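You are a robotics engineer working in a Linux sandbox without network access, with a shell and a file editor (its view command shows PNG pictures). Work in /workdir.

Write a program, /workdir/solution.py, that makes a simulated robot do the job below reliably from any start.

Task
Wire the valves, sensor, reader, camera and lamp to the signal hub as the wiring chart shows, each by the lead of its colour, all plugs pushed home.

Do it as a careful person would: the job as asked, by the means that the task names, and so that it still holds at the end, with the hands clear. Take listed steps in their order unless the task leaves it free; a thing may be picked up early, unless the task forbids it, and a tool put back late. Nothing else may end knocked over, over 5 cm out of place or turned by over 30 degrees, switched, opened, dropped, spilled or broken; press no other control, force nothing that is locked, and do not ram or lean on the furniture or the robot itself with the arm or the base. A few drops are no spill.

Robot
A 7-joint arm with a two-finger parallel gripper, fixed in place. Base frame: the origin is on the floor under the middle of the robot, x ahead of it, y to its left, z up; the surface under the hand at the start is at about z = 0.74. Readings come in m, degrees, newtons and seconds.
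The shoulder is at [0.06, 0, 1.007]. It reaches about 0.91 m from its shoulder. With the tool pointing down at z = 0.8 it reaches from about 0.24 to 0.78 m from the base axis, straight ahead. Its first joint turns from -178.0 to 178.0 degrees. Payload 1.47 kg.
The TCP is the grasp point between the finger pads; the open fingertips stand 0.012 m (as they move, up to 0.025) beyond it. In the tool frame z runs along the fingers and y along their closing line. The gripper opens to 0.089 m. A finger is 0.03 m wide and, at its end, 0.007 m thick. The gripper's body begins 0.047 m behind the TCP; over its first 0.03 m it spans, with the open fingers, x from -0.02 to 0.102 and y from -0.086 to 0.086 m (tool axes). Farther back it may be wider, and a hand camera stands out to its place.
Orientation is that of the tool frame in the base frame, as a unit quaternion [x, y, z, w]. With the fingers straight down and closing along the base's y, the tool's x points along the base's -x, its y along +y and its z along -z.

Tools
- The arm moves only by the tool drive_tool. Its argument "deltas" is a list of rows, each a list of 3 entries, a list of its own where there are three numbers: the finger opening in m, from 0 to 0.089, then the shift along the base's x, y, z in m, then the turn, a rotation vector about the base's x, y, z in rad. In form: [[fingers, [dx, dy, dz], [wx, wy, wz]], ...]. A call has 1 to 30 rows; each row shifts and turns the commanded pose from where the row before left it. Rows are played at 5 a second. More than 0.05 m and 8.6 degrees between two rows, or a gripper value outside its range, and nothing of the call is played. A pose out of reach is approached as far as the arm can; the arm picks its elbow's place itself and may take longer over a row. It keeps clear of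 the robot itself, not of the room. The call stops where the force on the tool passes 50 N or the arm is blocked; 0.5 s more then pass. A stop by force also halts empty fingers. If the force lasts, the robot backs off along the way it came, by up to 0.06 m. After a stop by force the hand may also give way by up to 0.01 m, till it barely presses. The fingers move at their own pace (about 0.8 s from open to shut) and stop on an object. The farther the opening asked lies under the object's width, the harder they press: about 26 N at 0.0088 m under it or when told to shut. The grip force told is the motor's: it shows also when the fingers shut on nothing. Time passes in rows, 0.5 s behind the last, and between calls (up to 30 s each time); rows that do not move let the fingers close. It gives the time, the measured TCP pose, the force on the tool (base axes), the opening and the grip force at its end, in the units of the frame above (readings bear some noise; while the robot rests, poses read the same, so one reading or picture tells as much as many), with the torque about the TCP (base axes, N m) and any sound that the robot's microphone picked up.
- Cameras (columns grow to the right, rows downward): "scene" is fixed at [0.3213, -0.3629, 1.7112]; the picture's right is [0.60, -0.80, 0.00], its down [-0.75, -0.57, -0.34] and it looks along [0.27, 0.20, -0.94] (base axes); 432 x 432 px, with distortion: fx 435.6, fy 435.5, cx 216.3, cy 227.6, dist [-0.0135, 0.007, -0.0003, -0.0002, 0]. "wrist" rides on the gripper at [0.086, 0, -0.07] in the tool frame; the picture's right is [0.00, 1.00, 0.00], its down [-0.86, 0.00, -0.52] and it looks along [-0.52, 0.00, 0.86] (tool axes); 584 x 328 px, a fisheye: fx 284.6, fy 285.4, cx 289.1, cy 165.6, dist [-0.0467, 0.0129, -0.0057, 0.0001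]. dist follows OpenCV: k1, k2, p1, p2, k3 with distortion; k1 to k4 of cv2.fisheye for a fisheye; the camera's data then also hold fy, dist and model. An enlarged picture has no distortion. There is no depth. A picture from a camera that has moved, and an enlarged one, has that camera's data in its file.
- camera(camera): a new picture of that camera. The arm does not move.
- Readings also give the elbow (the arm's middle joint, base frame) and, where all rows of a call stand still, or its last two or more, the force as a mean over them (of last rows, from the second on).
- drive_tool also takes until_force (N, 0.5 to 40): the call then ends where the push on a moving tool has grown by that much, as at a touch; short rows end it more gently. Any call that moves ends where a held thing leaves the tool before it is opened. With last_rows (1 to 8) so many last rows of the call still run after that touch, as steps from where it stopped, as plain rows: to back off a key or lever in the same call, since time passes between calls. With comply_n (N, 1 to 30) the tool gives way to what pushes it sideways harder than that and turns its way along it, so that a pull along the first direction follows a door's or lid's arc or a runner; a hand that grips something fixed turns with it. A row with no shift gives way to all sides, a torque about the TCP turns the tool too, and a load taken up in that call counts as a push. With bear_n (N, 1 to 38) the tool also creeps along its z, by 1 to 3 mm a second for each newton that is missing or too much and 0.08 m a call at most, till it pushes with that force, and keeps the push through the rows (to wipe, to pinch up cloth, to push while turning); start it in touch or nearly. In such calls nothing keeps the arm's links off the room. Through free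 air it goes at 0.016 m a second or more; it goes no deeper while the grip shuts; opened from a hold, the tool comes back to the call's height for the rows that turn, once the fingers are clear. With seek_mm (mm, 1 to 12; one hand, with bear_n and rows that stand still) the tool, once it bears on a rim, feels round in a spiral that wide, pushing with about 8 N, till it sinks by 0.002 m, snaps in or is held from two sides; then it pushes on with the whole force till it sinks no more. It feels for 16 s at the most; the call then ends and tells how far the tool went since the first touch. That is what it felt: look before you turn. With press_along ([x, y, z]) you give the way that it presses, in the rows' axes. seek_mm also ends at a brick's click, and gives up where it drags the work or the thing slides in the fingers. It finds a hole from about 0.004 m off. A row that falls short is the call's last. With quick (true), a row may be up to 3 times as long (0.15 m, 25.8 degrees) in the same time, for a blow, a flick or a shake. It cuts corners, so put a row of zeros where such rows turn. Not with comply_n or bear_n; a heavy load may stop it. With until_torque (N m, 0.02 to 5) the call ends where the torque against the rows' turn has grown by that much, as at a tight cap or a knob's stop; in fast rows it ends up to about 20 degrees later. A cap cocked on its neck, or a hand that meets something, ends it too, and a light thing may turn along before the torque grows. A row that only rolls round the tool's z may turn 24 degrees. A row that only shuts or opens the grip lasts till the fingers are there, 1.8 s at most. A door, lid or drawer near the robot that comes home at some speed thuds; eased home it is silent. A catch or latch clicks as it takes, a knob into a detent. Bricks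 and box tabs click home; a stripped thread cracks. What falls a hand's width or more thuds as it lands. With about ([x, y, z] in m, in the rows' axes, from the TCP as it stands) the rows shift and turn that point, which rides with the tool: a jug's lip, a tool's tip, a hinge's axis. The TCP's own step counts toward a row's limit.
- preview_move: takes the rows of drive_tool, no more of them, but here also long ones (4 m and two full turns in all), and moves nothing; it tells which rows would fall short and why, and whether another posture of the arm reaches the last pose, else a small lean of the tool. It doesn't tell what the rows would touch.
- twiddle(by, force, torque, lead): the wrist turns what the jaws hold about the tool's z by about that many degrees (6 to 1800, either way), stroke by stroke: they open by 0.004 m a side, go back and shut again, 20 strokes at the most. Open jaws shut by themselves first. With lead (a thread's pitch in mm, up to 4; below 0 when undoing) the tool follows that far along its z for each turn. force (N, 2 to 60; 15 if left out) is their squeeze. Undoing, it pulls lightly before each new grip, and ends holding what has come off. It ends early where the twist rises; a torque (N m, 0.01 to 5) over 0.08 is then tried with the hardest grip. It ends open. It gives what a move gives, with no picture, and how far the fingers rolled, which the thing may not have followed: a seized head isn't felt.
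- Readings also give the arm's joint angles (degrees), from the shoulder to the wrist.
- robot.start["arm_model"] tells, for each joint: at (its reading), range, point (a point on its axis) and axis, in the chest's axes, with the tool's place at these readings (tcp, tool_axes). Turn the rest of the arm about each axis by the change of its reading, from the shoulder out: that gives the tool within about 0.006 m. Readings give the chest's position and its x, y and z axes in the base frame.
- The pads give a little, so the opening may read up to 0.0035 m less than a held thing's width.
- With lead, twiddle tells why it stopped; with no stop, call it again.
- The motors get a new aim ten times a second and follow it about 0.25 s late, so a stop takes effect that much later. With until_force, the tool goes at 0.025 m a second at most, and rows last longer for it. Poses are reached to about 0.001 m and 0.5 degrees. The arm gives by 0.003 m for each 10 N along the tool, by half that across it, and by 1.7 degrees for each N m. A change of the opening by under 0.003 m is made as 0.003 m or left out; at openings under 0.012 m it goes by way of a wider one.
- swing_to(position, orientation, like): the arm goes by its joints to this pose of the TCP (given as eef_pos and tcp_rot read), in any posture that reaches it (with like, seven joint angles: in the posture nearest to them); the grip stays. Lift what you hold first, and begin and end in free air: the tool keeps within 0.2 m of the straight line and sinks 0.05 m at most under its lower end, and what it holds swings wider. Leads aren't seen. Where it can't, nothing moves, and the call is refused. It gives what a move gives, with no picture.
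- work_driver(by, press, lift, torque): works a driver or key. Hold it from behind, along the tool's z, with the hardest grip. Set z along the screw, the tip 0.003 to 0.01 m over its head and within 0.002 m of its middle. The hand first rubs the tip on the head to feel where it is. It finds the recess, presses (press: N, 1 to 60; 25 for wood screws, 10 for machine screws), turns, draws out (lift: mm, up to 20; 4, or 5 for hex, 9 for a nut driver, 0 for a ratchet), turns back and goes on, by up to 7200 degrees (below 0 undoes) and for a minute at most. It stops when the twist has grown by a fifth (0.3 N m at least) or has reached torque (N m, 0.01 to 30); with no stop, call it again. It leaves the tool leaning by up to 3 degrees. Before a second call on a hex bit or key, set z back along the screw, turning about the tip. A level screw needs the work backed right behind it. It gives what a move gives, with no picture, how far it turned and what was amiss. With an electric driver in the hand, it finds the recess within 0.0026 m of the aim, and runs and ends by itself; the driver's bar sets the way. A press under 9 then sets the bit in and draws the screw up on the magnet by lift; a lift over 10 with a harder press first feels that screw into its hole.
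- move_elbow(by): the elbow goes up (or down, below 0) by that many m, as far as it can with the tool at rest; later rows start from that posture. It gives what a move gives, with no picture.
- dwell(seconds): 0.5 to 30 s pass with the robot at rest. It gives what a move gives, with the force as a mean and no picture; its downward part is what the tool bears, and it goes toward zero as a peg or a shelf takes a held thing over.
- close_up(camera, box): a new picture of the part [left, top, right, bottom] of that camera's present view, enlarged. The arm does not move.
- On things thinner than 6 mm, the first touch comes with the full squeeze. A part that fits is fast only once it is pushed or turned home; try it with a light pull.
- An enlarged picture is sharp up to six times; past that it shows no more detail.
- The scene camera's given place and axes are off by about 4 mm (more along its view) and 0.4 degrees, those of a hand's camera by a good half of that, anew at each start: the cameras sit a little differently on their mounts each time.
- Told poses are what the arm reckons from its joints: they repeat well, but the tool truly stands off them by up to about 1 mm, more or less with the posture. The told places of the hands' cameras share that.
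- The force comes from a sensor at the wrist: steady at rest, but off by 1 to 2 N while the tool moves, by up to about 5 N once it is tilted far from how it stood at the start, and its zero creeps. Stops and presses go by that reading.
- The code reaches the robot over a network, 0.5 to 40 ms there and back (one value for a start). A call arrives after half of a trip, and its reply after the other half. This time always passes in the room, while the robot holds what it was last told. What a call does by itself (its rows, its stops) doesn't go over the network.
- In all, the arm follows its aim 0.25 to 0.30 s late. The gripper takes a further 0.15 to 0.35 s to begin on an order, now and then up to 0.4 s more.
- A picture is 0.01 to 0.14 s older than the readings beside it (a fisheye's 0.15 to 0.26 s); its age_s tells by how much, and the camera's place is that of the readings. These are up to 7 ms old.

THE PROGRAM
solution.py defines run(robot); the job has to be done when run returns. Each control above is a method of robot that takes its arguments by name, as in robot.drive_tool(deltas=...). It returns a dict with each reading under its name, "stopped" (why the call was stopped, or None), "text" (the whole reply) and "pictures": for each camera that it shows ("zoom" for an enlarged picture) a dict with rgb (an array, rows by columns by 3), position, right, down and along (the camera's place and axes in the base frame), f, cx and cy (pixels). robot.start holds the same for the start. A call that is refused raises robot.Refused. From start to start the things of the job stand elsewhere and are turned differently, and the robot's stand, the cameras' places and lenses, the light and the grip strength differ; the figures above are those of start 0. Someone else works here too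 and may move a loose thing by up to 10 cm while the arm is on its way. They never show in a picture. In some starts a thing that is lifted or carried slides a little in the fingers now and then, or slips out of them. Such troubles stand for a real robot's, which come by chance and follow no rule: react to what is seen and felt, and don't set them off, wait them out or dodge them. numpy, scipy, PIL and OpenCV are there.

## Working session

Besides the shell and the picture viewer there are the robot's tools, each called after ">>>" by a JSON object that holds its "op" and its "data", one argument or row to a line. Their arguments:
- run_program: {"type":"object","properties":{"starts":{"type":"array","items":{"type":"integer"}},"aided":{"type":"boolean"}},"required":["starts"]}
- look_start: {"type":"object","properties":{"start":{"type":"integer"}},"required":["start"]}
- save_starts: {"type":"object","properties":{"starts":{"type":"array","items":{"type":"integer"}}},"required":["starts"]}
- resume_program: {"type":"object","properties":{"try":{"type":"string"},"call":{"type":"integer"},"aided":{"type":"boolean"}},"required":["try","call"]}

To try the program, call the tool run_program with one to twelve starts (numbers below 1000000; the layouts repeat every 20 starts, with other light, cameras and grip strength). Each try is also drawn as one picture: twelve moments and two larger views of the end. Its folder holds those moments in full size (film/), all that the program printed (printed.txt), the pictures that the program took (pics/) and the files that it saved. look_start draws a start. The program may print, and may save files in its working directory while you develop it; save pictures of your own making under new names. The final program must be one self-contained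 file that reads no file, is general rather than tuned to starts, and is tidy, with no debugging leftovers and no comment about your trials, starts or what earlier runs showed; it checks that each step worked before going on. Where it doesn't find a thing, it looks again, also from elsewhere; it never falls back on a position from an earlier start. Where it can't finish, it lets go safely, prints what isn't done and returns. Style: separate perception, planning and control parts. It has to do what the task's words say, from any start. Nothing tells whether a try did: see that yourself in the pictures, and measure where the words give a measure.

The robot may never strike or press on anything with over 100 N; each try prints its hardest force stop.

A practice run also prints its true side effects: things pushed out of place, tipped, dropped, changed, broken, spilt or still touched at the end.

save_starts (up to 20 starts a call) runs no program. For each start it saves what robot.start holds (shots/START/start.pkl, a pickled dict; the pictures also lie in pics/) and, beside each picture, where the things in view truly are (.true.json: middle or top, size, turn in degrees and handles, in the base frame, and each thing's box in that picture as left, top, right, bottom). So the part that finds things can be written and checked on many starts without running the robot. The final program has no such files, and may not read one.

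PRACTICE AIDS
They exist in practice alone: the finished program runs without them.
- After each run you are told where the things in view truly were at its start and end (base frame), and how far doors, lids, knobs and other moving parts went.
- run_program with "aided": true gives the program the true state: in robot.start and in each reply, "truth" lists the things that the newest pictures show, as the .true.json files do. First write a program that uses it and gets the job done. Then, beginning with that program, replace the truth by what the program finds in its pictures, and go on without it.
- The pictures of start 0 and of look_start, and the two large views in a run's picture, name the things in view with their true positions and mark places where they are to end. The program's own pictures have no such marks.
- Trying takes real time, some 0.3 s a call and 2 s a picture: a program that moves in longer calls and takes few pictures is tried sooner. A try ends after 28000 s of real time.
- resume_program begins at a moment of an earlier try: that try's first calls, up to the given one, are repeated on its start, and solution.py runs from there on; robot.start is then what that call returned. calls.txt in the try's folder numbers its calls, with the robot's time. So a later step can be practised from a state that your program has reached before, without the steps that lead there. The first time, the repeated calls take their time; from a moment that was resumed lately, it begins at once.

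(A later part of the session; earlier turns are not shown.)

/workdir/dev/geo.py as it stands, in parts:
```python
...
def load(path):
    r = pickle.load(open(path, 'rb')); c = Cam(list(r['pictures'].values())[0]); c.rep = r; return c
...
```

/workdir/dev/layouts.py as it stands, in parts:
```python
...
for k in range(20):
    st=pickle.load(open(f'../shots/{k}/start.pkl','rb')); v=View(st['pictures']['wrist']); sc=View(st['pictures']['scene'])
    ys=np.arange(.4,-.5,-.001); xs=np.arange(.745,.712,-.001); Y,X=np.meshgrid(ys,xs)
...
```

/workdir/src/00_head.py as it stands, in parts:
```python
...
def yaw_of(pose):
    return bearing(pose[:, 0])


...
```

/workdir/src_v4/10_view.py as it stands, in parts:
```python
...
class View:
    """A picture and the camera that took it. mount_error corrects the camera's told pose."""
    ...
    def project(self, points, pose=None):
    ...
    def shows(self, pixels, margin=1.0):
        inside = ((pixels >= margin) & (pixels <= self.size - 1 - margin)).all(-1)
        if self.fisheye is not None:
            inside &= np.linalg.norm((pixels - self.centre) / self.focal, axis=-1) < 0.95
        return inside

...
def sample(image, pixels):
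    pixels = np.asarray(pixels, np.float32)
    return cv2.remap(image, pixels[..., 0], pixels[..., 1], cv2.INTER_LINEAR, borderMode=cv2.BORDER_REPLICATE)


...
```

View /workdir/start0/pics/000_scene.png

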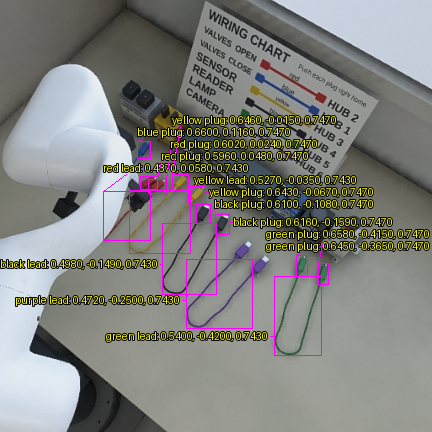

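```bash
cd /workdir && ls; ls dev; ls runs 2>/dev/null | tail -30; cat dev/t34.py; cat dev/sim.py; cat dev/lib.py; cat dev/over.py
```

```text
build.sh
dev
pics
runs
shots
solution.py
src
src_v1
src_v2
src_v3
src_v4
start0
a.png
b.png
ba.py
base.py
fitplug.py
geo.py
inject.py
kin.py
layouts.pkl
layouts.py
lib.py
log.sh
mkresume.py
odd.py
only_survey.py
order.py
over.py
part.sh
pics.py
plugfit.pkl
push.py
resume.py
sc0.png
sc1.png
sc2.png
sc3.png
sc4.png
seated.pkl
seated_r.pkl
side.py
sim.py
sub.py
t1.py
t10.py
t11.py
t12.py
t13.py
t14.py
t15.py
t16.py
t17.py
t18.py
t19.py
t2.py
t20.py
t21.py
t22.py
t23.py
t24.py
t25.py
t26.py
t27.py
t28.pkl
t28.py
t3.py
t30.py
t31.py
t32.py
t33.py
t34.py
t4.py
t5.py
t6.py
t7.py
t8.py
t9.py
tail.py
wide.py
width.py
015_start11
015_start4
015_start7
016_start11
016_start4
016_start7
017_start24
017_start27
017_start30
017_start31
017_start32
017_start35
017_start36
017_start37
017_start38
017_start40
017_start42
017_start59
018_start20
018_start21
018_start22
018_start23
018_start25
018_start26
018_start28
018_start29
018_start33
018_start34
018_start39
018_start52
from lib import *
L=pickle.load(open('layouts.pkl','rb'))
SOCK=dict(red=(.297,.06),blue=(.253,.10),yellow=(.178,.02),black=(-.02,-.17),purple=(-.10,-.238),green=(-.06,-.306))
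BGR=dict(red=(0,0,220),blue=(220,80,0),yellow=(0,190,220),black=(30,30,30),purple=(200,60,150),green=(60,170,0))
ims=[]
for k,(hub,plugs) in L.items():
    im=np.full((215,460,3),235,np.uint8); px=lambda p:(int(230-(p[1]-hub)*520),int((0.73-p[0])*520))
    for c,ps in plugs.items():
        for o in SOCK[c]: cv2.circle(im,px((.715,hub+o)),4,BGR[c],-1)
        apex=np.mean([apply(p,(-.043-.16,0,0)) for p in ps],0)
        for p in ps:
            cv2.line(im,px(p[:3,3]),px(apply(p,(-.035,0,0))),BGR[c],7); cv2.line(im,px(apply(p,(-.035,0,0))),px(apex+0.3*(p[:3,3]-np.mean([q[:3,3] for q in ps],0))),BGR[c],2)
    cv2.line(im,px((.72,0)),px((.3,0)),(150,150,150),1)
    cv2.putText(im,f'{k} hub {hub:.3f}',(3,205),0,.45,(0,0,0),1); ims.append(cv2.copyMakeBorder(im,1,1,1,1,0))
cv2.imwrite('a.png',np.vstack([np.hstack(ims[i:i+4]) for i in range(0,20,4)]))
from lib import *
KIND=dict(red=0,blue=0,green=0,yellow=1,black=2,purple=3)
SOCK=dict(red=(.297,.06),blue=(.253,.10),yellow=(.178,.02),black=(-.02,-.17),purple=(-.10,-.238),green=(-.06,-.306))
class Map:
    def __init__(s,rail,leads): s.rail=rail; s.leads=leads
def clutter_at(maps,points,colours,unseen=0):
    out=np.zeros(len(points))
    for l in maps[0].leads:
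        if l.colour in colours:
            for p in l.last_seen:
                x,y,_=apply(invert(p),points).T; out=np.maximum(out,((x<0)&(x>-.2)&(abs(y)<np.where(x>-.032,.009,.002))))
    return out
import lib; lib.clutter_at=clutter_at
L=pickle.load(open('layouts.pkl','rb')); tot=0
for k,(hub,plugs) in L.items():
    if len(sys.argv)>1 and k%2!=int(sys.argv[1]): continue
    leads=[]
    for c,ps in plugs.items():
        so=[Socket(level((.709,hub+o,.78),0),PLUG_KINDS[KIND[c]],'H' if abs(o)<.11 else 'D') for o in SOCK[c]]; leads.append(Lead(c,so,[level((*p[:2,3],.7475),yaw_of(p)) for p in ps]))
    ss=[s for l in leads for s in l.sockets]; rail=Rail(level((.709,hub,.78),0),[s for s in ss if s.name=='H'],[s for s in ss if s.name=='D'])
    nm=lambda s:dict(red='r',blue='b',yellow='y',black='k',purple='p',green='g')[s.lead.colour]+s.socket.name
    hand=level((.6,hub+.2,.9),0); out=''; t=time.time(); risk=0
    while any(l.open_sockets for l in leads):
        plan=Plan(steps_of(leads,rail),hand); st=plan.steps[0]; v=plan.threatened()
        if v:
            boxes=rail_boxes(rail)+[b for s in plan.steps if s is not v for b in plug_boxes(s.plug,s.lead.kind.width)]
            g=Grip(tool_around(v.plug,.742,.02,14),.027,.015,0); cords=plan.next_cords()+list(present_cords(leads).values())
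            spot=plan_spot(v,[s for s in plan.steps if s is not v],g,cords,boxes,Map(rail,leads),choose_posture([g.tool],None)); v.socket.tows+=1; tot+=1
            d=(spot[:2,3]-v.plug[:2,3])*1e3; out+=f' TOW({nm(v)} {d[0]:.0f},{d[1]:.0f})'; v.lead.forget(v.plug); v.lead.note([spot]); continue
        c=cover(present_cords(leads).values(),st.plug,st.lead.kind.width); a=awkwardness(st.plug,st.socket); risk+=c
        out+=' '+nm(st)+(f'[{c:.2f}]' if c>.12 else '')+(f'<{a:.1f}>' if a>.3 else '')
        st.socket.filled=True; st.lead.last_seen=[plan.lying(plan.mates[st],False)] if st in plan.mates else []; hand=st.socket.pose
    print(k,f'r{risk:.1f}',out)
print('tows',tot,time.time()-t)
import sys,time,pickle,glob,json
exec(''.join(open(f).read() for f in sorted(glob.glob('/workdir/src/[0-8]*.py'))))
np.set_printoptions(precision=3, suppress=True, linewidth=180)
from geo import sheet
def P(p): return list(pickle.load(open(p,'rb'))['pictures'].values())[0]
def show(p):
    e=Rotation.from_matrix(p[:3,:3]).as_euler('ZYX',degrees=True); return f'({p[0,3]*1e3:.1f},{p[1,3]*1e3:.1f},{p[2,3]*1e3:.1f} y{e[0]:.1f} p{e[1]:.1f} r{e[2]:.1f})'
OFF=[.1,.06,.02,-.02,-.06,-.1]; DEV=[.297,.253,.178,-.17,-.238,-.306]
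def mkrail(y,x=.709,yaw=0):
    f=level((x,y,.78),yaw); return Rail(f,[Socket(f@shift(y=o),PLUG_KINDS[0]) for o in OFF],[Socket(f@shift(y=o),PLUG_KINDS[0]) for o in DEV])
W=dict(red=.015,yellow=.015,green=.015,blue=.015,purple=.019,black=.019)
def draw(view,poses,im=None):
    im=np.clip(view.rgb,0,255).astype(np.uint8) if im is None else im
    for pose,w in poses:
        pts,_=outline(view,pose,w)
        for u in view.project(apply(pose,pts)): cv2.circle(im,(int(u[0]*16),int(u[1]*16)),12,(255,0,255),-1,cv2.LINE_AA,4)
    return im
def PV(d,n,m=np.zeros(6),b=np.ones(3)):
    p=pickle.load(open(f'{d}/p{n:04d}.pkl','rb')); p['rgb']=cv2.imread(f'{d}/p{n:04d}.png')[...,::-1]; return View(p,m,b)
def load_survey(d):
    s=pickle.load(open(d+'/survey.pkl','rb')); rail=Rail(s['face'],[Socket(p,PLUG_KINDS[k],f'hub {i+1}') for i,(p,k) in enumerate(s['hub'])],[Socket(p,PLUG_KINDS[k]) for p,k in s['dev']])
    leads={c:Lead(c,[rail.sockets[i] for i in ii]) for c,ii in s['leads']}
    return rail,leads,(lambda n: PV(d,n,s['mount'],s['balance'])),s
import sys,re,glob,os
for d in [os.path.basename(x) for a in sys.argv[1:] for x in sorted(glob.glob(f'/workdir/runs/{a}*' if '_' not in a else f'/workdir/runs/{a}'))]:
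    print('=====',d); out=''; n=0
    for l in open(f'/workdir/runs/{d}/printed.txt'):
        l=l.rstrip()
        m=re.match(r'    #(\d+)',l)
        if m:
            n=int(m[1])
            if 'heard:' in l: out+=' <'+l.split('heard: ')[1].split('|')[0].split('STOPPED')[0].strip()+'>'
            if 'swing_to' in l: out+=' ~'
            if 'seek_mm' in l: out+=' seek'
            elif 'STOPPED' in l and "until_force': 3" not in l: out+=' STOP['+l.split('STOPPED ')[1].split(': ',1)[-1][:18]+']'
            continue
        if l.startswith(('> serve','> make_way')):
            m=re.search(r'\[(\w+)@\((\d+)\.\d,(-?\d+)\.\d,(\d+)\.\d y(-?\d+).*?->(\w+)',l)
            print(out); out=f"#{n} {l.split('[')[-1][:-1]} {m[1][:3]}{m[6]}{'*' if 'make_way' in l else ''}"
        elif l.startswith('  inspect ='):
            m=re.search(r'@\((\d+)\.\d,(-?\d+)\.\d,(\d+)\.\d y(-?\d+).*?\)(.*) cpu',l); out+=f' [{m[1]},{m[2]}{"" if m[3]=="747" else ","+m[3]} y{m[4]}]{m[5]}'
        elif l.startswith('  plan_grip') or l.startswith('  plan_tow'):
            c=re.search(r't([\d.]+) c([\d.]+)\)',l); out+=(' g' if 'plan_grip' in l else ' t')+(c[2] if c else '-')
        elif l.startswith('> tow'): out+=' TOW'
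        elif l.startswith('  plan_spot'):
            m=re.search(r'= \((\d+)\.\d,(-?\d+)\.\d,(\d+)\.\d y(-?\d+)',l); out+=f'({m[1]},{m[2]} y{m[4]})'
        elif l.startswith('> plug_in'): out+=' IN'
        elif l.startswith(('> unplug','> reseat')): out+=' '+l[2:8].upper()+':'+''.join(re.search(r'\[(\w\w\w)\w*, (\w+)',l).groups())
        elif l.startswith('> scan_table'): out+=' SCAN'
        elif l.startswith('> audit'): out+=' AUDIT'
        elif l.startswith('> touch_housing'): out+=' touch'
        elif l.startswith('  fit_seated_plug'):
            m=re.search(r'pic\d+, \(([\d.]+),.*= \[\(([\d.]+),.*, ([\d.]+)\]',l); out+=f' {float(m[1])-float(m[2]):.1f}/{float(m[3])*10:.0f}'
        elif l.startswith('Setback'): out+=' !'+l[9:70].replace('the ','')
        elif l.startswith(('Not done','All plugs','END','Traceback')) or 'Error' in l: print(out); out=l
    print(out)
```

```bash
cd /workdir/dev && python t34.py && python - <<'E'
from lib import *
L=pickle.load(open('layouts.pkl','rb'))
for k,(hub,plugs) in L.items():
    print(k,f'{hub:+.3f}',' | '.join(c[:3]+' '+' '.join(f'{(p[1,3]-hub)*1e3:.0f}/{(.709-p[0,3])*1e3:.0f}/{yaw_of(p):.0f}' for p in sorted(plugs[c],key=lambda p:-p[1,3])) for c in ('blue','red','yellow','black','purple','green')))
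E
```

```text
0 -0.094 blu 264/40/8 212/33/8 | red 137/97/-17 115/91/-11 | yel 78/47/-3 26/50/-3 | bla -12/83/8 -63/77/8 | pur -145/104/-7 -196/110/-7 | gre -267/48/15 -317/35/15
1 -0.096 blu 299/47/16 249/32/16 | red 196/110/11 145/100/11 | yel 97/38/-4 46/42/-4 | bla -27/53/-9 -78/61/-9 | pur -121/41/-8 -172/49/-8 | gre -220/124/17 -270/110/17
2 +0.056 blu 263/51/29 218/25/29 | red 166/129/-9 114/137/-9 | yel 107/41/6 55/36/6 | bla -14/93/-5 -66/98/-5 | pur -142/81/-6 -194/86/-6 | gre -252/46/2 -304/44/2
3 -0.051 blu 277/37/3 225/34/3 | red 168/131/-7 116/137/-7 | yel 96/41/12 45/31/12 | bla 6/91/31 -48/64/30 | pur -124/44/-22 -172/64/-22 | gre -262/44/-18 -311/60/-18
4 -0.146 blu 285/109/11 234/99/11 | red 176/59/16 132/50/14 | yel 76/56/-3 28/53/-2 | bla -8/78/18 -57/62/18 | pur -110/89/18 -159/72/18 | gre -224/69/8 -276/62/8
5 -0.046 blu 312/39/8 261/32/8 | red 165/57/-19 116/74/-19 | yel 74/40/-4 22/44/-4 | bla -26/45/13 -77/33/13 | pur -114/115/-8 -166/123/-8 | gre -245/113/19 -295/96/19
6 -0.044 blu 286/119/1 226/109/4 | red 164/88/-29 108/99/-22 | yel 77/78/5 25/74/5 | bla -40/46/4 -92/42/4 | pur -146/46/1 -198/46/1 | gre -268/64/5 -319/60/5
7 -0.130 blu 273/97/13 226/67/12 | red 143/95/-17 95/114/-20 | yel 45/37/8 -7/29/8 | bla -47/54/3 -99/52/3 | pur -157/39/-4 -209/42/-4 | gre -271/37/-22 -318/56/-27
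8 -0.055 blu 294/94/18 247/74/21 | red 150/99/-24 135/110/-11 | yel 98/92/14 48/80/14 | bla -18/58/1 -70/57/1 | pur -112/45/4 -163/41/4 | gre -221/48/2 -274/47/-4
9 -0.108 blu 292/115/13 240/84/14 | red 155/96/-21 126/113/-19 | yel 82/88/-7 30/95/-7 | bla -8/78/15 -59/65/13 | pur -136/91/-13 -186/103/-13 | gre -250/73/21 -298/55/21
10 -0.087 blu 297/80/-24 249/101/-24 | red 180/56/-5 128/61/-5 | yel 88/62/1 36/62/1 | bla -19/90/-10 -71/98/-10 | pur -125/39/-12 -176/49/-12 | gre -266/80/-14 -317/93/-14
11 +0.002 blu 305/121/36 265/100/38 | red 173/37/5 122/32/4 | yel 83/77/3 31/74/3 | bla -12/95/5 -64/91/5 | pur -128/48/11 -179/38/11 | gre -237/80/1 -289/79/1
12 -0.086 blu 278/35/-6 226/40/-6 | red 167/92/7 115/85/7 | yel 78/34/4 26/31/4 | bla -17/52/3 -69/49/3 | pur -132/47/10 -184/38/10 | gre -173/135/3 -224/120/2
13 -0.006 blu 264/60/32 219/34/32 | red 190/122/0 137/121/0 | yel 98/39/-15 47/53/-15 | bla -8/87/-14 -58/100/-14 | pur -132/89/-7 -184/95/-7 | gre -261/71/-14 -311/83/-14
14 -0.050 blu 328/100/23 280/80/23 | red 176/122/3 124/119/3 | yel 118/42/2 66/41/2 | bla -30/77/3 -82/74/3 | pur -126/31/1 -178/30/1 | gre -236/108/-13 -283/119/-21
15 -0.137 blu 312/95/3 260/92/3 | red 183/59/29 137/35/33 | yel 78/40/-3 23/54/-3 | bla -26/74/-20 -74/91/-20 | pur -147/101/-3 -199/103/-3 | gre -250/95/-11 -301/105/-11
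16 -0.149 blu 269/140/-20 220/157/-20 | red 172/57/-25 125/79/-25 | yel 77/31/-1 25/32/-1 | bla -14/63/16 -64/49/16 | pur -139/100/-5 -191/105/-5 | gre -231/156/35 -274/126/35
17 -0.070 blu 309/54/15 259/40/15 | red 183/58/-1 131/59/-1 | yel 79/66/-8 28/73/-8 | bla -36/62/-10 -88/70/-10 | pur -149/50/-19 -198/67/-19 | gre -288/40/-2 -340/42/-2
18 -0.149 blu 291/44/-2 239/46/-2 | red 198/85/4 146/81/4 | yel 107/62/-3 56/65/-3 | bla -19/78/-12 -69/89/-12 | pur -138/64/-1 -190/65/-1 | gre -231/106/24 -279/85/24
19 +0.007 blu 279/154/7 227/148/7 | red 185/37/-16 135/51/-16 | yel 85/60/15 34/47/11 | bla -30/59/-12 -80/72/-11 | pur -120/69/6 -172/63/6 | gre -238/94/2 -290/92/2
```

View /workdir/dev/a.png

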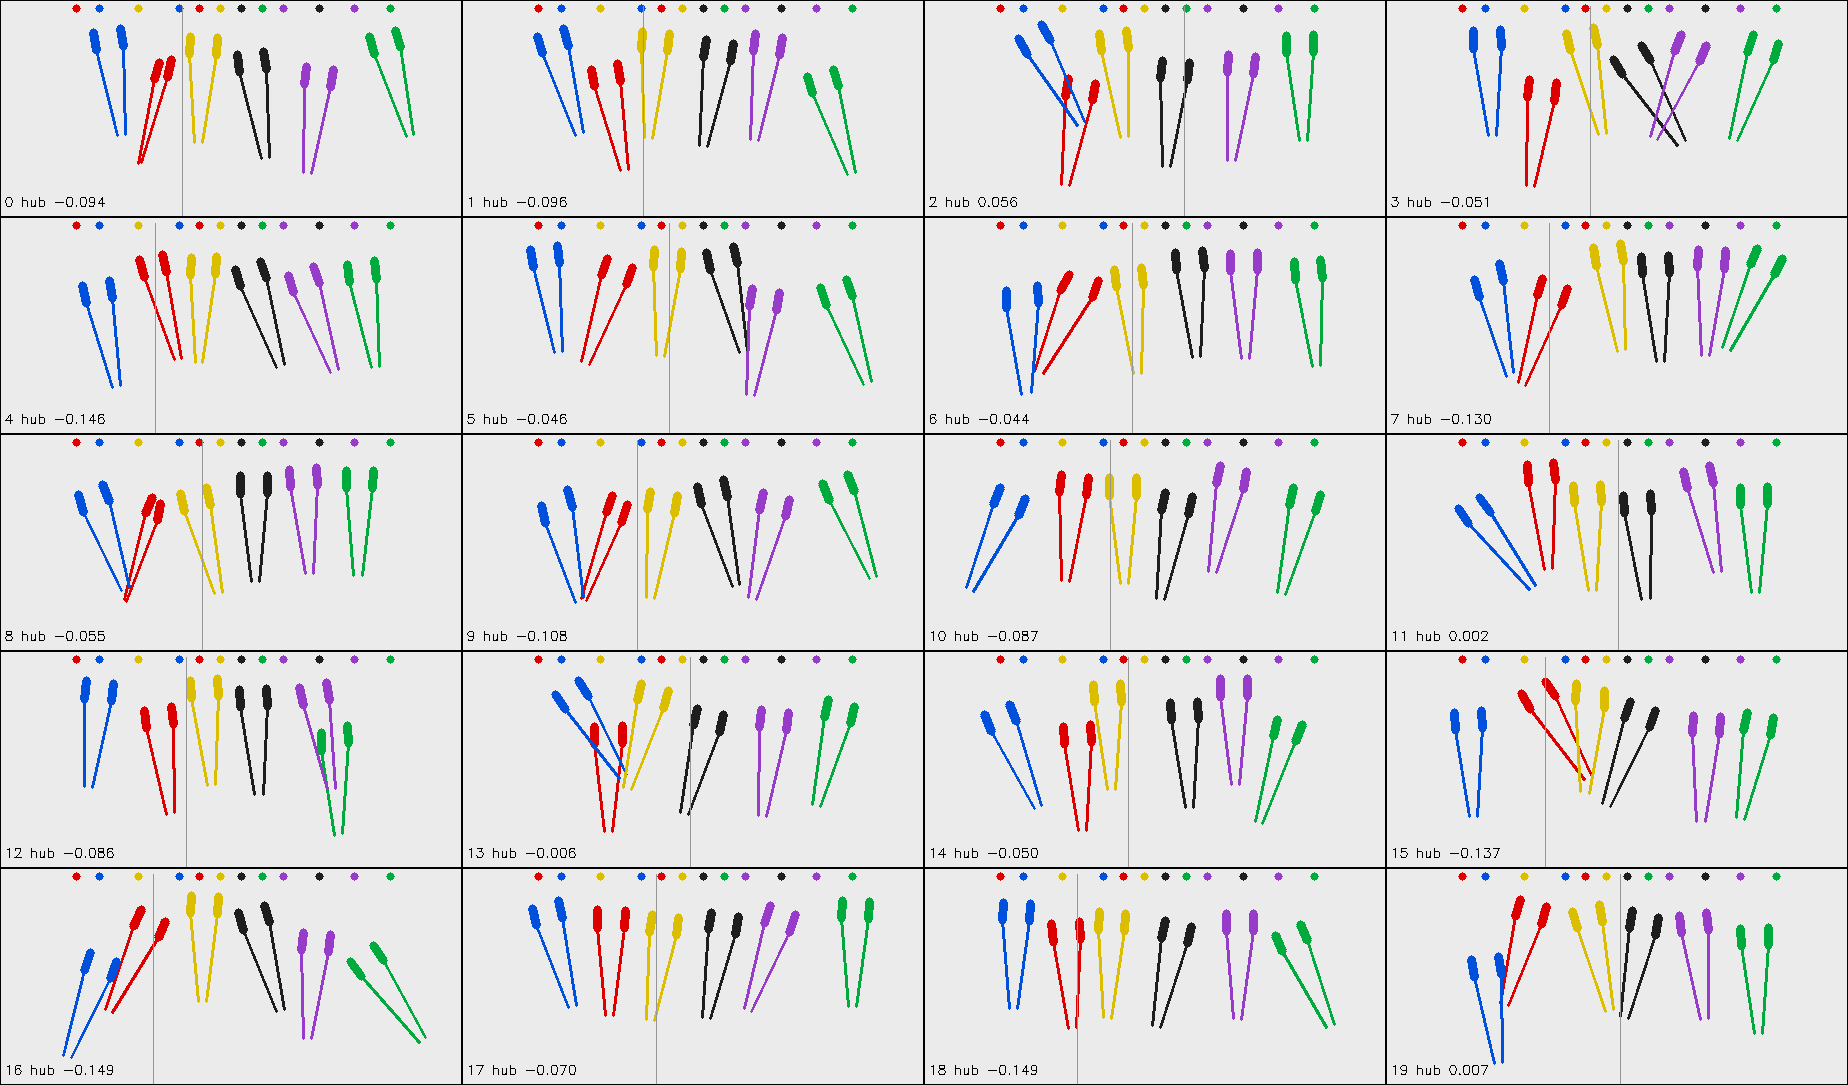

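```bash
cd /workdir && ls runs/018_start20 | head -20; ls runs/018_start20/film runs/018_start20/pics | head -40; ls shots/2 shots/2/pics; python - <<'E'
import json
for k in (2,19,11):
    t=json.load(open(f'/workdir/shots/{k}/pics/000_scene.true.json'))
    print(k,[ (x['name'],x.get('centre'),x.get('size')) for x in (t if isinstance(t,list) else t['things']) if 'plug' not in x['name'] and 'lead' not in x['name']])
E
```

```text
calls.txt
film
film.png
p0004.pkl
p0004.png
p0006.pkl
p0006.png
p0008.pkl
p0008.png
p0010.pkl
p0010.png
p0012.pkl
p0012.png
p0017.pkl
p0017.png
p0019.pkl
p0019.png
p0023.pkl
p0023.png
p0025.pkl
runs/018_start20/film:
00_0s.png
01_43s.png
02_94s.png
03_139s.png
04_199s.png
05_292s.png
06_369s.png
07_539s.png
08_759s.png
09_935s.png
10_1099s.png
11_1244s.png

runs/018_start20/pics:
000_scene.json
000_scene.png
000_wrist.json
000_wrist.png
005_wrist.json
005_wrist.png
007_zoom.json
007_zoom.png
010_zoom.json
010_zoom.png
012_zoom.json
012_zoom.png
014_zoom.json
014_zoom.png
022_zoom.json
022_zoom.png
024_zoom.json
024_zoom.png
030_zoom.json
030_zoom.png
033_zoom.json
033_zoom.png
036_wrist.json
036_wrist.png
038_wrist.json
shots/2:
pics
start.pkl

shots/2/pics:
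000_scene.json
000_scene.png
000_scene.true.json
000_wrist.json
000_wrist.png
000_wrist.true.json
2 []
19 []
11 []
```

View /workdir/runs/018_start20/film.png

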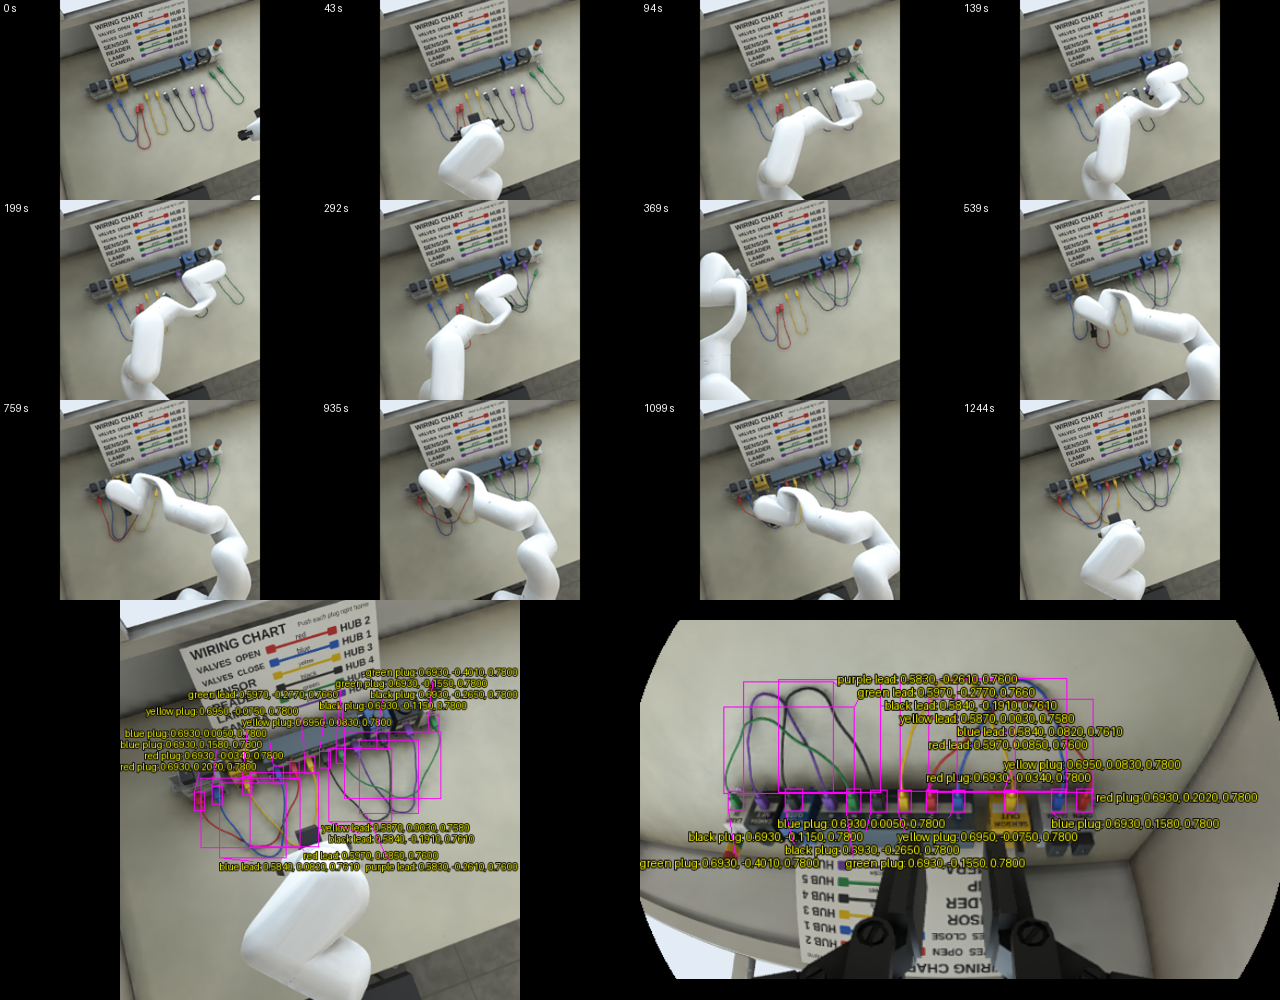

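```bash
cd /workdir/dev && ls ../runs | tr '\n' ' '; cat > t35.py <<'E'
import re,glob,numpy as np
rows=[]
for d in sorted(glob.glob('/workdir/runs/01[3-8]_*')):
    txt=open(d+'/printed.txt').read().split('\n')
    sv=[l for l in txt if l.startswith('SURVEY')]
    if not sv: continue
    m=re.match(r'SURVEY \(([\d.]+),(-?[\d.]+)',sv[0]); fx,hy=float(m[1]),float(m[2])
    SO=dict(red=dict(D=297,H=60),blu=dict(D=253,H=100),yel=dict(D=178,H=20),bla=dict(H=-20,D=-170),pur=dict(H=-100,D=-238),gre=dict(H=-60,D=-306))
    plan=None; pend={}; cur=None
    for l in txt:
        if l.startswith('  PLAN'): plan={(a,b[0]):(int(x),int(y),int(w)) for a,b,x,y,w in re.findall(r'(\w\w\w)(H\d|D)\((\d+),(-?\d+),(-?\d+)\)',l)}
        elif l.startswith('> plug_in') and plan:
            m=re.search(r'\[(\w\w\w)\w*@\(([\d.]+),(-?[\d.]+),.*?->(\w)',l); c,s=m[1],m[4]; o='D' if s=='H' else 'H'
            if (c,o) in plan: pend[c]=(s,float(m[3])-hy,plan[c,o])
        elif l.startswith('  inspect ='):
            m=re.search(r'= (\w\w\w)\w*@\(([\d.]+),(-?[\d.]+),([\d.]+) y(-?[\d.]+)',l)
            if m and m[1] in pend:
                s,y1,(x0,y0,w0)=pend.pop(m[1]); y0-=hy; so=SO[m[1]][s]; sg=np.sign(so-y0)
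                rows.append((abs(so-y0),m[1],s,int(so-y1),int(fx-x0),int(float(m[2])-x0),int(sg*(float(m[3])-hy-y0)),int(-sg*w0),int(-sg*float(m[5])),d[-11:]))
rows.sort()
A=np.array([[r[0],*r[3:9]] for r in rows],float)
print(len(rows))
for lo,hi in ((0,40),(40,70),(70,100),(100,130),(130,160),(160,190),(190,220),(220,300)):
    s=A[(A[:,0]>=lo)&(A[:,0]<hi)]
    if len(s): print(lo,hi,len(s),'dx',np.percentile(s[:,3],[5,50,95]).round(),'toward',np.percentile(s[:,4],[5,50,95]).round(),'yaw away',np.percentile(s[:,6],[5,50,95]).round())
for r in rows[-22:]: print(r)
E
python t35.py
```

```text
002_start0 003_start0 004_start0 005_start0 006_start0 007_start0 008_start0 009_start0 009_start4 009_start9 010_start1 010_start2 010_start5 011_start0 011_start1 011_start2 011_start5 012_start4 013_start0 013_start1 013_start13 013_start14 013_start18 013_start19 013_start2 013_start3 013_start5 013_start6 013_start8 013_start9 014_start18 015_start10 015_start11 015_start4 015_start7 016_start11 016_start4 016_start7 017_start24 017_start27 017_start30 017_start31 017_start32 017_start35 017_start36 017_start37 017_start38 017_start40 017_start42 017_start59 018_start20 018_start21 018_start22 018_start23 018_start25 018_start26 018_start28 018_start29 018_start33 018_start34 018_start39 018_start52 191
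0 40 16 dx [  0.  40. 104.] toward [-59. -12.   1.] yaw away [-20.   2.  30.]
40 70 37 dx [ 0. 15. 52.] toward [-57.  -7.   0.] yaw away [-15.   6.  42.]
70 100 27 dx [ 0.  2. 12.] toward [-31.  -6.   1.] yaw away [ 1. 22. 60.]
100 130 17 dx [-1.  3. 25.] toward [-23.  -4.  15.] yaw away [-10.  18.  41.]
130 160 41 dx [-6.  1. 20.] toward [-14.  -5.   2.] yaw away [-64.  31.  68.]
160 190 38 dx [-10.   0.   7.] toward [-14.  -4.  49.] yaw away [-69.  44.  81.]
190 220 5 dx [-4. -1. 63.] toward [ -9.  -3. 182.] yaw away [26. 35. 50.]
220 300 10 dx [-23. -18.   2.] toward [-2. 18. 24.] yaw away [38. 46. 56.]
(185.5, 'pur', 'D', -43, 71, -8, 21, 12, 53, '/013_start2')
(185.5, 'red', 'D', 148, 137, -4, -5, 12, 58, '/013_start2')
(186.1, 'red', 'D', 141, 114, -2, -6, 18, 48, '017_start27')
(186.9, 'red', 'D', 135, 138, -1, -7, 6, 58, '018_start23')
(187.10000000000002, 'blu', 'H', -136, 44, 0, -6, 0, 32, '013_start18')
(187.5, 'red', 'D', 135, 136, -2, -6, 6, 60, '/013_start3')
(188.7, 'red', 'D', 133, 100, 0, -1, 24, 51, '/013_start6')
(197.0, 'blu', 'H', -146, 47, -1, -2, 18, 33, '/013_start1')
(203.89999999999998, 'blu', 'H', -156, 81, -4, -5, -24, 50, '017_start30')
(211.8, 'blu', 'H', -162, 39, -3, -3, 6, 35, '018_start25')
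(216.2, 'yel', 'D', -7, 90, 78, 228, 30, 24, '018_start25')
(216.39999999999998, 'gre', 'H', 165, 61, 1, -10, -6, 49, '017_start24')
(223.5, 'blu', 'H', -175, 101, -1, -3, 24, 53, '013_start14')
(234.89999999999998, 'blu', 'H', -184, 55, -1, -1, 18, 43, '017_start37')
(244.5, 'gre', 'H', 191, 44, -1, 0, 0, 50, '017_start42')
(251.39999999999998, 'gre', 'H', 219, 51, -23, 22, -18, 38, '018_start29')
(251.89999999999998, 'gre', 'H', 176, 63, -22, 25, 0, 59, '017_start59')
(252.10000000000002, 'gre', 'H', 220, 54, -21, 21, -18, 38, '/013_start9')
(255.0, 'gre', 'H', 182, 79, -19, 20, 12, 51, '017_start35')
(256.7, 'gre', 'H', 206, 58, 5, 12, -6, 50, '/013_start6')
(256.8, 'gre', 'H', 205, 35, -17, 17, -12, 42, '018_start20')
(257.0, 'gre', 'H', 216, 34, -20, 22, -12, 42, '/013_start0')
```

```bash
cd /workdir/dev && python over.py 018_start20 018_start23 018_start29 018_start33 018_start34 | cut -c1-170
```

```text
===== 018_start20
 ~ ~ ~ SCAN AUDIT
#31 183s purD [600,-291 y-6] hang-purple0.1 g0.64 t0.10 IN <snap> 0.1/10
#58 271s purH6 [617,-209 y48] g0.21 t0.10 IN <snap> -0.1/10
#85 365s blaD [633,-158 y7] g0.38 t0.10 IN <snap> -1.2/7
#111 455s greH5 [661,-361 y14] g0.17 t0.10 IN <snap> -0.1/9
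#141 560s blaH4 [626,-102 y34] g0.17 t0.10 IN <snap> -0.7/9
#173 670s greD [656,-395 y-42] g0.34 t0.10 IN <snap> -0.4/9
#199 758s bluD [669,168 y7] g0.34 t0.10 IN <snap> -0.1/9
#228 1388s redD ~ [612,40 y-17] hang-red1.0 g1.99 t0.25 TOW(629,58 y-11)
#247 1902s redD [630,59 y-9] g0.34 t0.10 IN <snap> 0.0/9
#274 2507s yelD [661,-17 y-2] g0.34 t0.10 IN <snap> -0.3/9
#301 2624s redH2 [614,15 y-40] g0.17 t0.10 IN <snap> -0.2/10
#328 2752s yelH3 [658,-73 y-30] g0.19 t0.10 IN <snap> 0.1/9
#357 2879s bluH1 [701,104 y7] hang-yellow1.0 hang-black1.0 g- t0.31 TOW(670,122 y14) STOP[the held thing lef] !fingers did not shut on blue plug alone.
#372 2948s bluH1 [701,106 y10] hang-yellow1.0 hang-black1.0 g- t0.67 UNPLUG:yelD(669,63 y-6) <pop>
#389 3031s bluH1 [701,106 y10] hang-yellow1.0 g0.57 t0.33 IN <snap> 0.0/10
#415 3153s yelD [671,63,746 y-1] g0.13 t0.10 IN seek touch <snap> 0.0/9 AUDIT ~ -0.4/10 0.1/10 -1.0/9 0.0/9 -0.1/9 -0.6/9 0.3/9 0.1/9 0.1/10 0.1/9 0.0/9 0.3/9
All plugs are home.
END 3477 s real
===== 018_start23
 ~ ~ ~ SCAN AUDIT
#31 196s greD [648,-361 y-18] g0.34 t0.10 IN <snap> -0.5/10
#62 293s greH5* [665,-312 y-15] t0.10 TOW(629,-330 y-24)
#80 369s greH5* [691,-286 y17] hang-green0.2 hang-black0.6 t0.18 TOW(669,-311 y12)
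#96 439s purD [649,-223 y-24] hang-purple0.4 g0.98 t0.10 IN <snap> 0.2/10
#123 535s blaD [643,-97 y48] g0.34 t0.10 IN <snap> -0.4/10
#150 639s purH6 [687,-155 y23] hang-purple0.1 hang-black0.4 g0.60 t0.25 IN <snap> -0.2/9
#177 731s blaH4 [606,-55 y68] g0.17 t0.10 IN <snap> -0.4/10
#205 1368s yelH3 [675,-5 y11] g0.18 t0.10 IN <snap> -0.3/9
#232 1916s greH5 [677,-303 y12] hang-purple0.4 g0.55 t0.19 IN <snap> -0.3/8
#258 2492s bluD [672,226 y2] g0.34 t0.10 IN <snap> -0.5/9
#284 2597s redD [577,117 y-6] g0.34 t0.10 IN <snap> -0.6/9
#312 2718s yelD* [665,45 y11] t0.10 TOW(608,3 y-0)
#328 2784s redH2 ~ [569,58 y-58] g0.17 t0.10 IN <snap> 0.1/10
#357 2930s yelD ~ [655,72 y36] hang-red1.0 g1.46 t0.13 TOW(668,114 y42)
#375 3011s yelD [668,114 y40] g0.36 t0.11 IN <snap> -0.1/9
#403 3140s bluH1 [702,166 y2] hang-yellow1.0 hang-black0.1 g0.79 t0.25 IN <snap> 0.0/9 AUDIT -0.5/10 0.9/10 -0.2/10 0.1/10 -0.3/9 -1.0/9 0.0/9 -0.2/9 0.0/10 -0.1/9 -0.5/9
All plugs are home.
END 3349 s real
===== 018_start29
 ~ ~ ~ SCAN AUDIT
#32 199s greH5* [637,-354,746 y20] t0.10 TOW(630,-372 y16)
#48 266s purD [609,-289,746 y-12] hang-purple0.2 g0.61 t0.10 IN <snap> 0.2/10
#75 359s purH6 [631,-215,746 y40] g0.18 t0.10 IN <snap> 0.0/10
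#102 452s blaD [644,-164,746 y13] g0.36 t0.10 IN <snap> -0.5/10
#132 546s blaH4 [631,-110,746 y33] g0.17 t0.10 IN <snap> -0.3/10
#158 634s greH5 [630,-371,746 y15] g0.18 t0.10 IN <snap> -0.2/9
#185 729s greD [634,-382,746 y-38] g0.34 t0.10 IN <snap> -0.6/10
#211 1328s bluD [593,187,746 y12] g0.34 t0.10 IN <snap> -0.2/10
#238 1875s redD ~ [610,49,746 y-30] g0.38 t0.10 IN <snap> -0.2/8
#269 2495s yelH3 [612,-73,746 y-6] g0.17 t0.10 IN <snap> -0.3/9
#299 2621s yelD* ~ [650,26,746 y38] t0.10 TOW(589,-10 y42)
#317 2698s redH2 ~ [594,15,746 y-47] hang-yellow0.8 g0.17 t0.10 IN <snap> 0.0/8
#346 2835s bluH1 [700,77,746 y-10] hang-yellow1.0 hang-black0.4 g0.50 t0.10 IN <snap> 0.0/8
#377 2965s yelD ~ [599,5,746 y45] g0.34 t0.10 IN <snap> -0.1/9 AUDIT -0.6/10 0.3/9 -0.3/10 0.0/10 -0.1/8 -0.1/9 -0.2/9 0.0/9 -0.2/9 0.0/8 -0.1/9 -0.2/9
All plugs are home.
END 3178 s real
===== 018_start33
 ~ ~ ~ SCAN AUDIT
#30 190s redD ~ [588,183 y-0] g1.14 t0.16 TOW(589,255 y18)
#48 264s redD [589,254 y18] g0.34 t0.10 IN <snap> -0.3/8
#75 359s bluD [650,257 y31] g0.34 t0.10 IN <snap> -0.5/9
#102 442s greD ~ [625,-317 y-14] g0.34 t0.10 IN <snap> -0.2/10
#130 530s greH5* [638,-267 y-13] t0.10 TOW(649,-387 y-38)
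#146 595s purD [615,-190 y-6] hang-purple0.1 g0.57 t0.10 IN <snap> 0.1/9
#176 684s purH6 [625,-131 y20] hang-purple0.1 g0.48 t0.10 IN <snap> 0.1/10
#206 1300s blaD [609,-65 y-14] g0.34 t0.10 IN !black plug does not sit well in fingers.
#226 1844s blaH4 [623,-11 y8] g0.17 t0.10 IN <snap> -0.3/9
#257 2433s yelH3 [654,42 y-14] g0.17 t0.10 IN <snap> 0.3/8
#288 2560s yelD* [669,94 y-5] t0.10 TOW(609,52 y-21)
#304 2629s redH2 ~ [586,116 y-56] g0.17 t0.10 IN <snap> -0.1/10
#333 2767s bluH1* [683,209 y13] hang-yellow0.6 t0.10 TOW(669,227 y19)
#349 2834s yelD [658,121 y25] hang-red1.0 g0.42 t0.11 IN <snap> -0.3/8
#376 2961s bluH1 [693,208 y-1] hang-yellow1.0 hang-black0.8 g0.82 t0.30 IN <snap> -0.1/10
#405 3097s blaD [667,-95 y-20] hang-purple1.0 g1.84 t0.26 TOW(669,-59 y-10)
#422 3185s blaD [674,-66 y-14] g0.37 t0.11 IN <snap> -0.5/10
#448 3310s greH5 [653,-391 y-50] g0.17 t0.10 IN <snap> 0.3/9 AUDIT ~ -0.3/9 0.3/10 -0.3/10 0.2/10 -0.1/8 -0.2/10 0.3/9 0.1/8 -0.1/9 -0.2/8 -0.1/10 ~ -0.1/8
All plugs are home.
END 3542 s real
===== 018_start34
 ~ ~ ~ SCAN AUDIT
#30 191s greD [590,-333 y-21] g0.34 t0.10 IN <snap> -0.5/9
#56 275s purD* [680,-230 y-3] hang-green1.0 hang-purple0.3 hang-black0.2 t0.23 TOW(669,-320 y-27)
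#72 348s blaD [636,-132 y2] g0.34 t0.10 IN <snap> -0.6/10
#99 436s purH6 [681,-177 y1] hang-purple0.2 g0.55 t0.20 IN <snap> -0.1/9
#126 518s blaH4 [634,-75 y30] g0.17 t0.10 IN <snap> -0.4/10
#153 611s yelH3 [667,14 y1] g0.17 t0.10 IN <snap> -0.3/9
#179 687s redH2 [591,73 y2] g0.41 t0.10 IN
```

```bash
cd /workdir/dev && cat > t36.py <<'E'
from lib import *
ims=[]
for k in (2,11,13,19,6,5):
    s=pickle.load(open(f'../shots/{k}/start.pkl','rb')); row=[]
    for cam in ('scene','wrist'):
        v=View(s['pictures'][cam]); ys=np.arange(.62,.15,-.0015); xs=np.arange(.9,.3,-.0015); y,x=np.meshgrid(ys,xs)
        px=v.project(np.stack([x,y,np.full_like(x,.74)],-1)); im=(sample(v.rgb,px)*v.shows(px)[...,None]).clip(0,255).astype(np.uint8)
        for t in (.3,.4,.5):
            c=int((.62-t)/.0015); cv2.line(im,(c,0),(c,12),(255,0,0),1); cv2.line(im,(c,388),(c,400),(255,0,0),1); cv2.putText(im,str(t),(c-10,24),0,.35,(255,0,0),1)
        cv2.putText(im,str(k),(3,60),0,.6,(255,0,0),1); row.append(im)
    ims.append(np.vstack(row))
cv2.imwrite('a.png',np.hstack(ims)[...,::-1])
E
python t36.py
```

```text
(no output)
```

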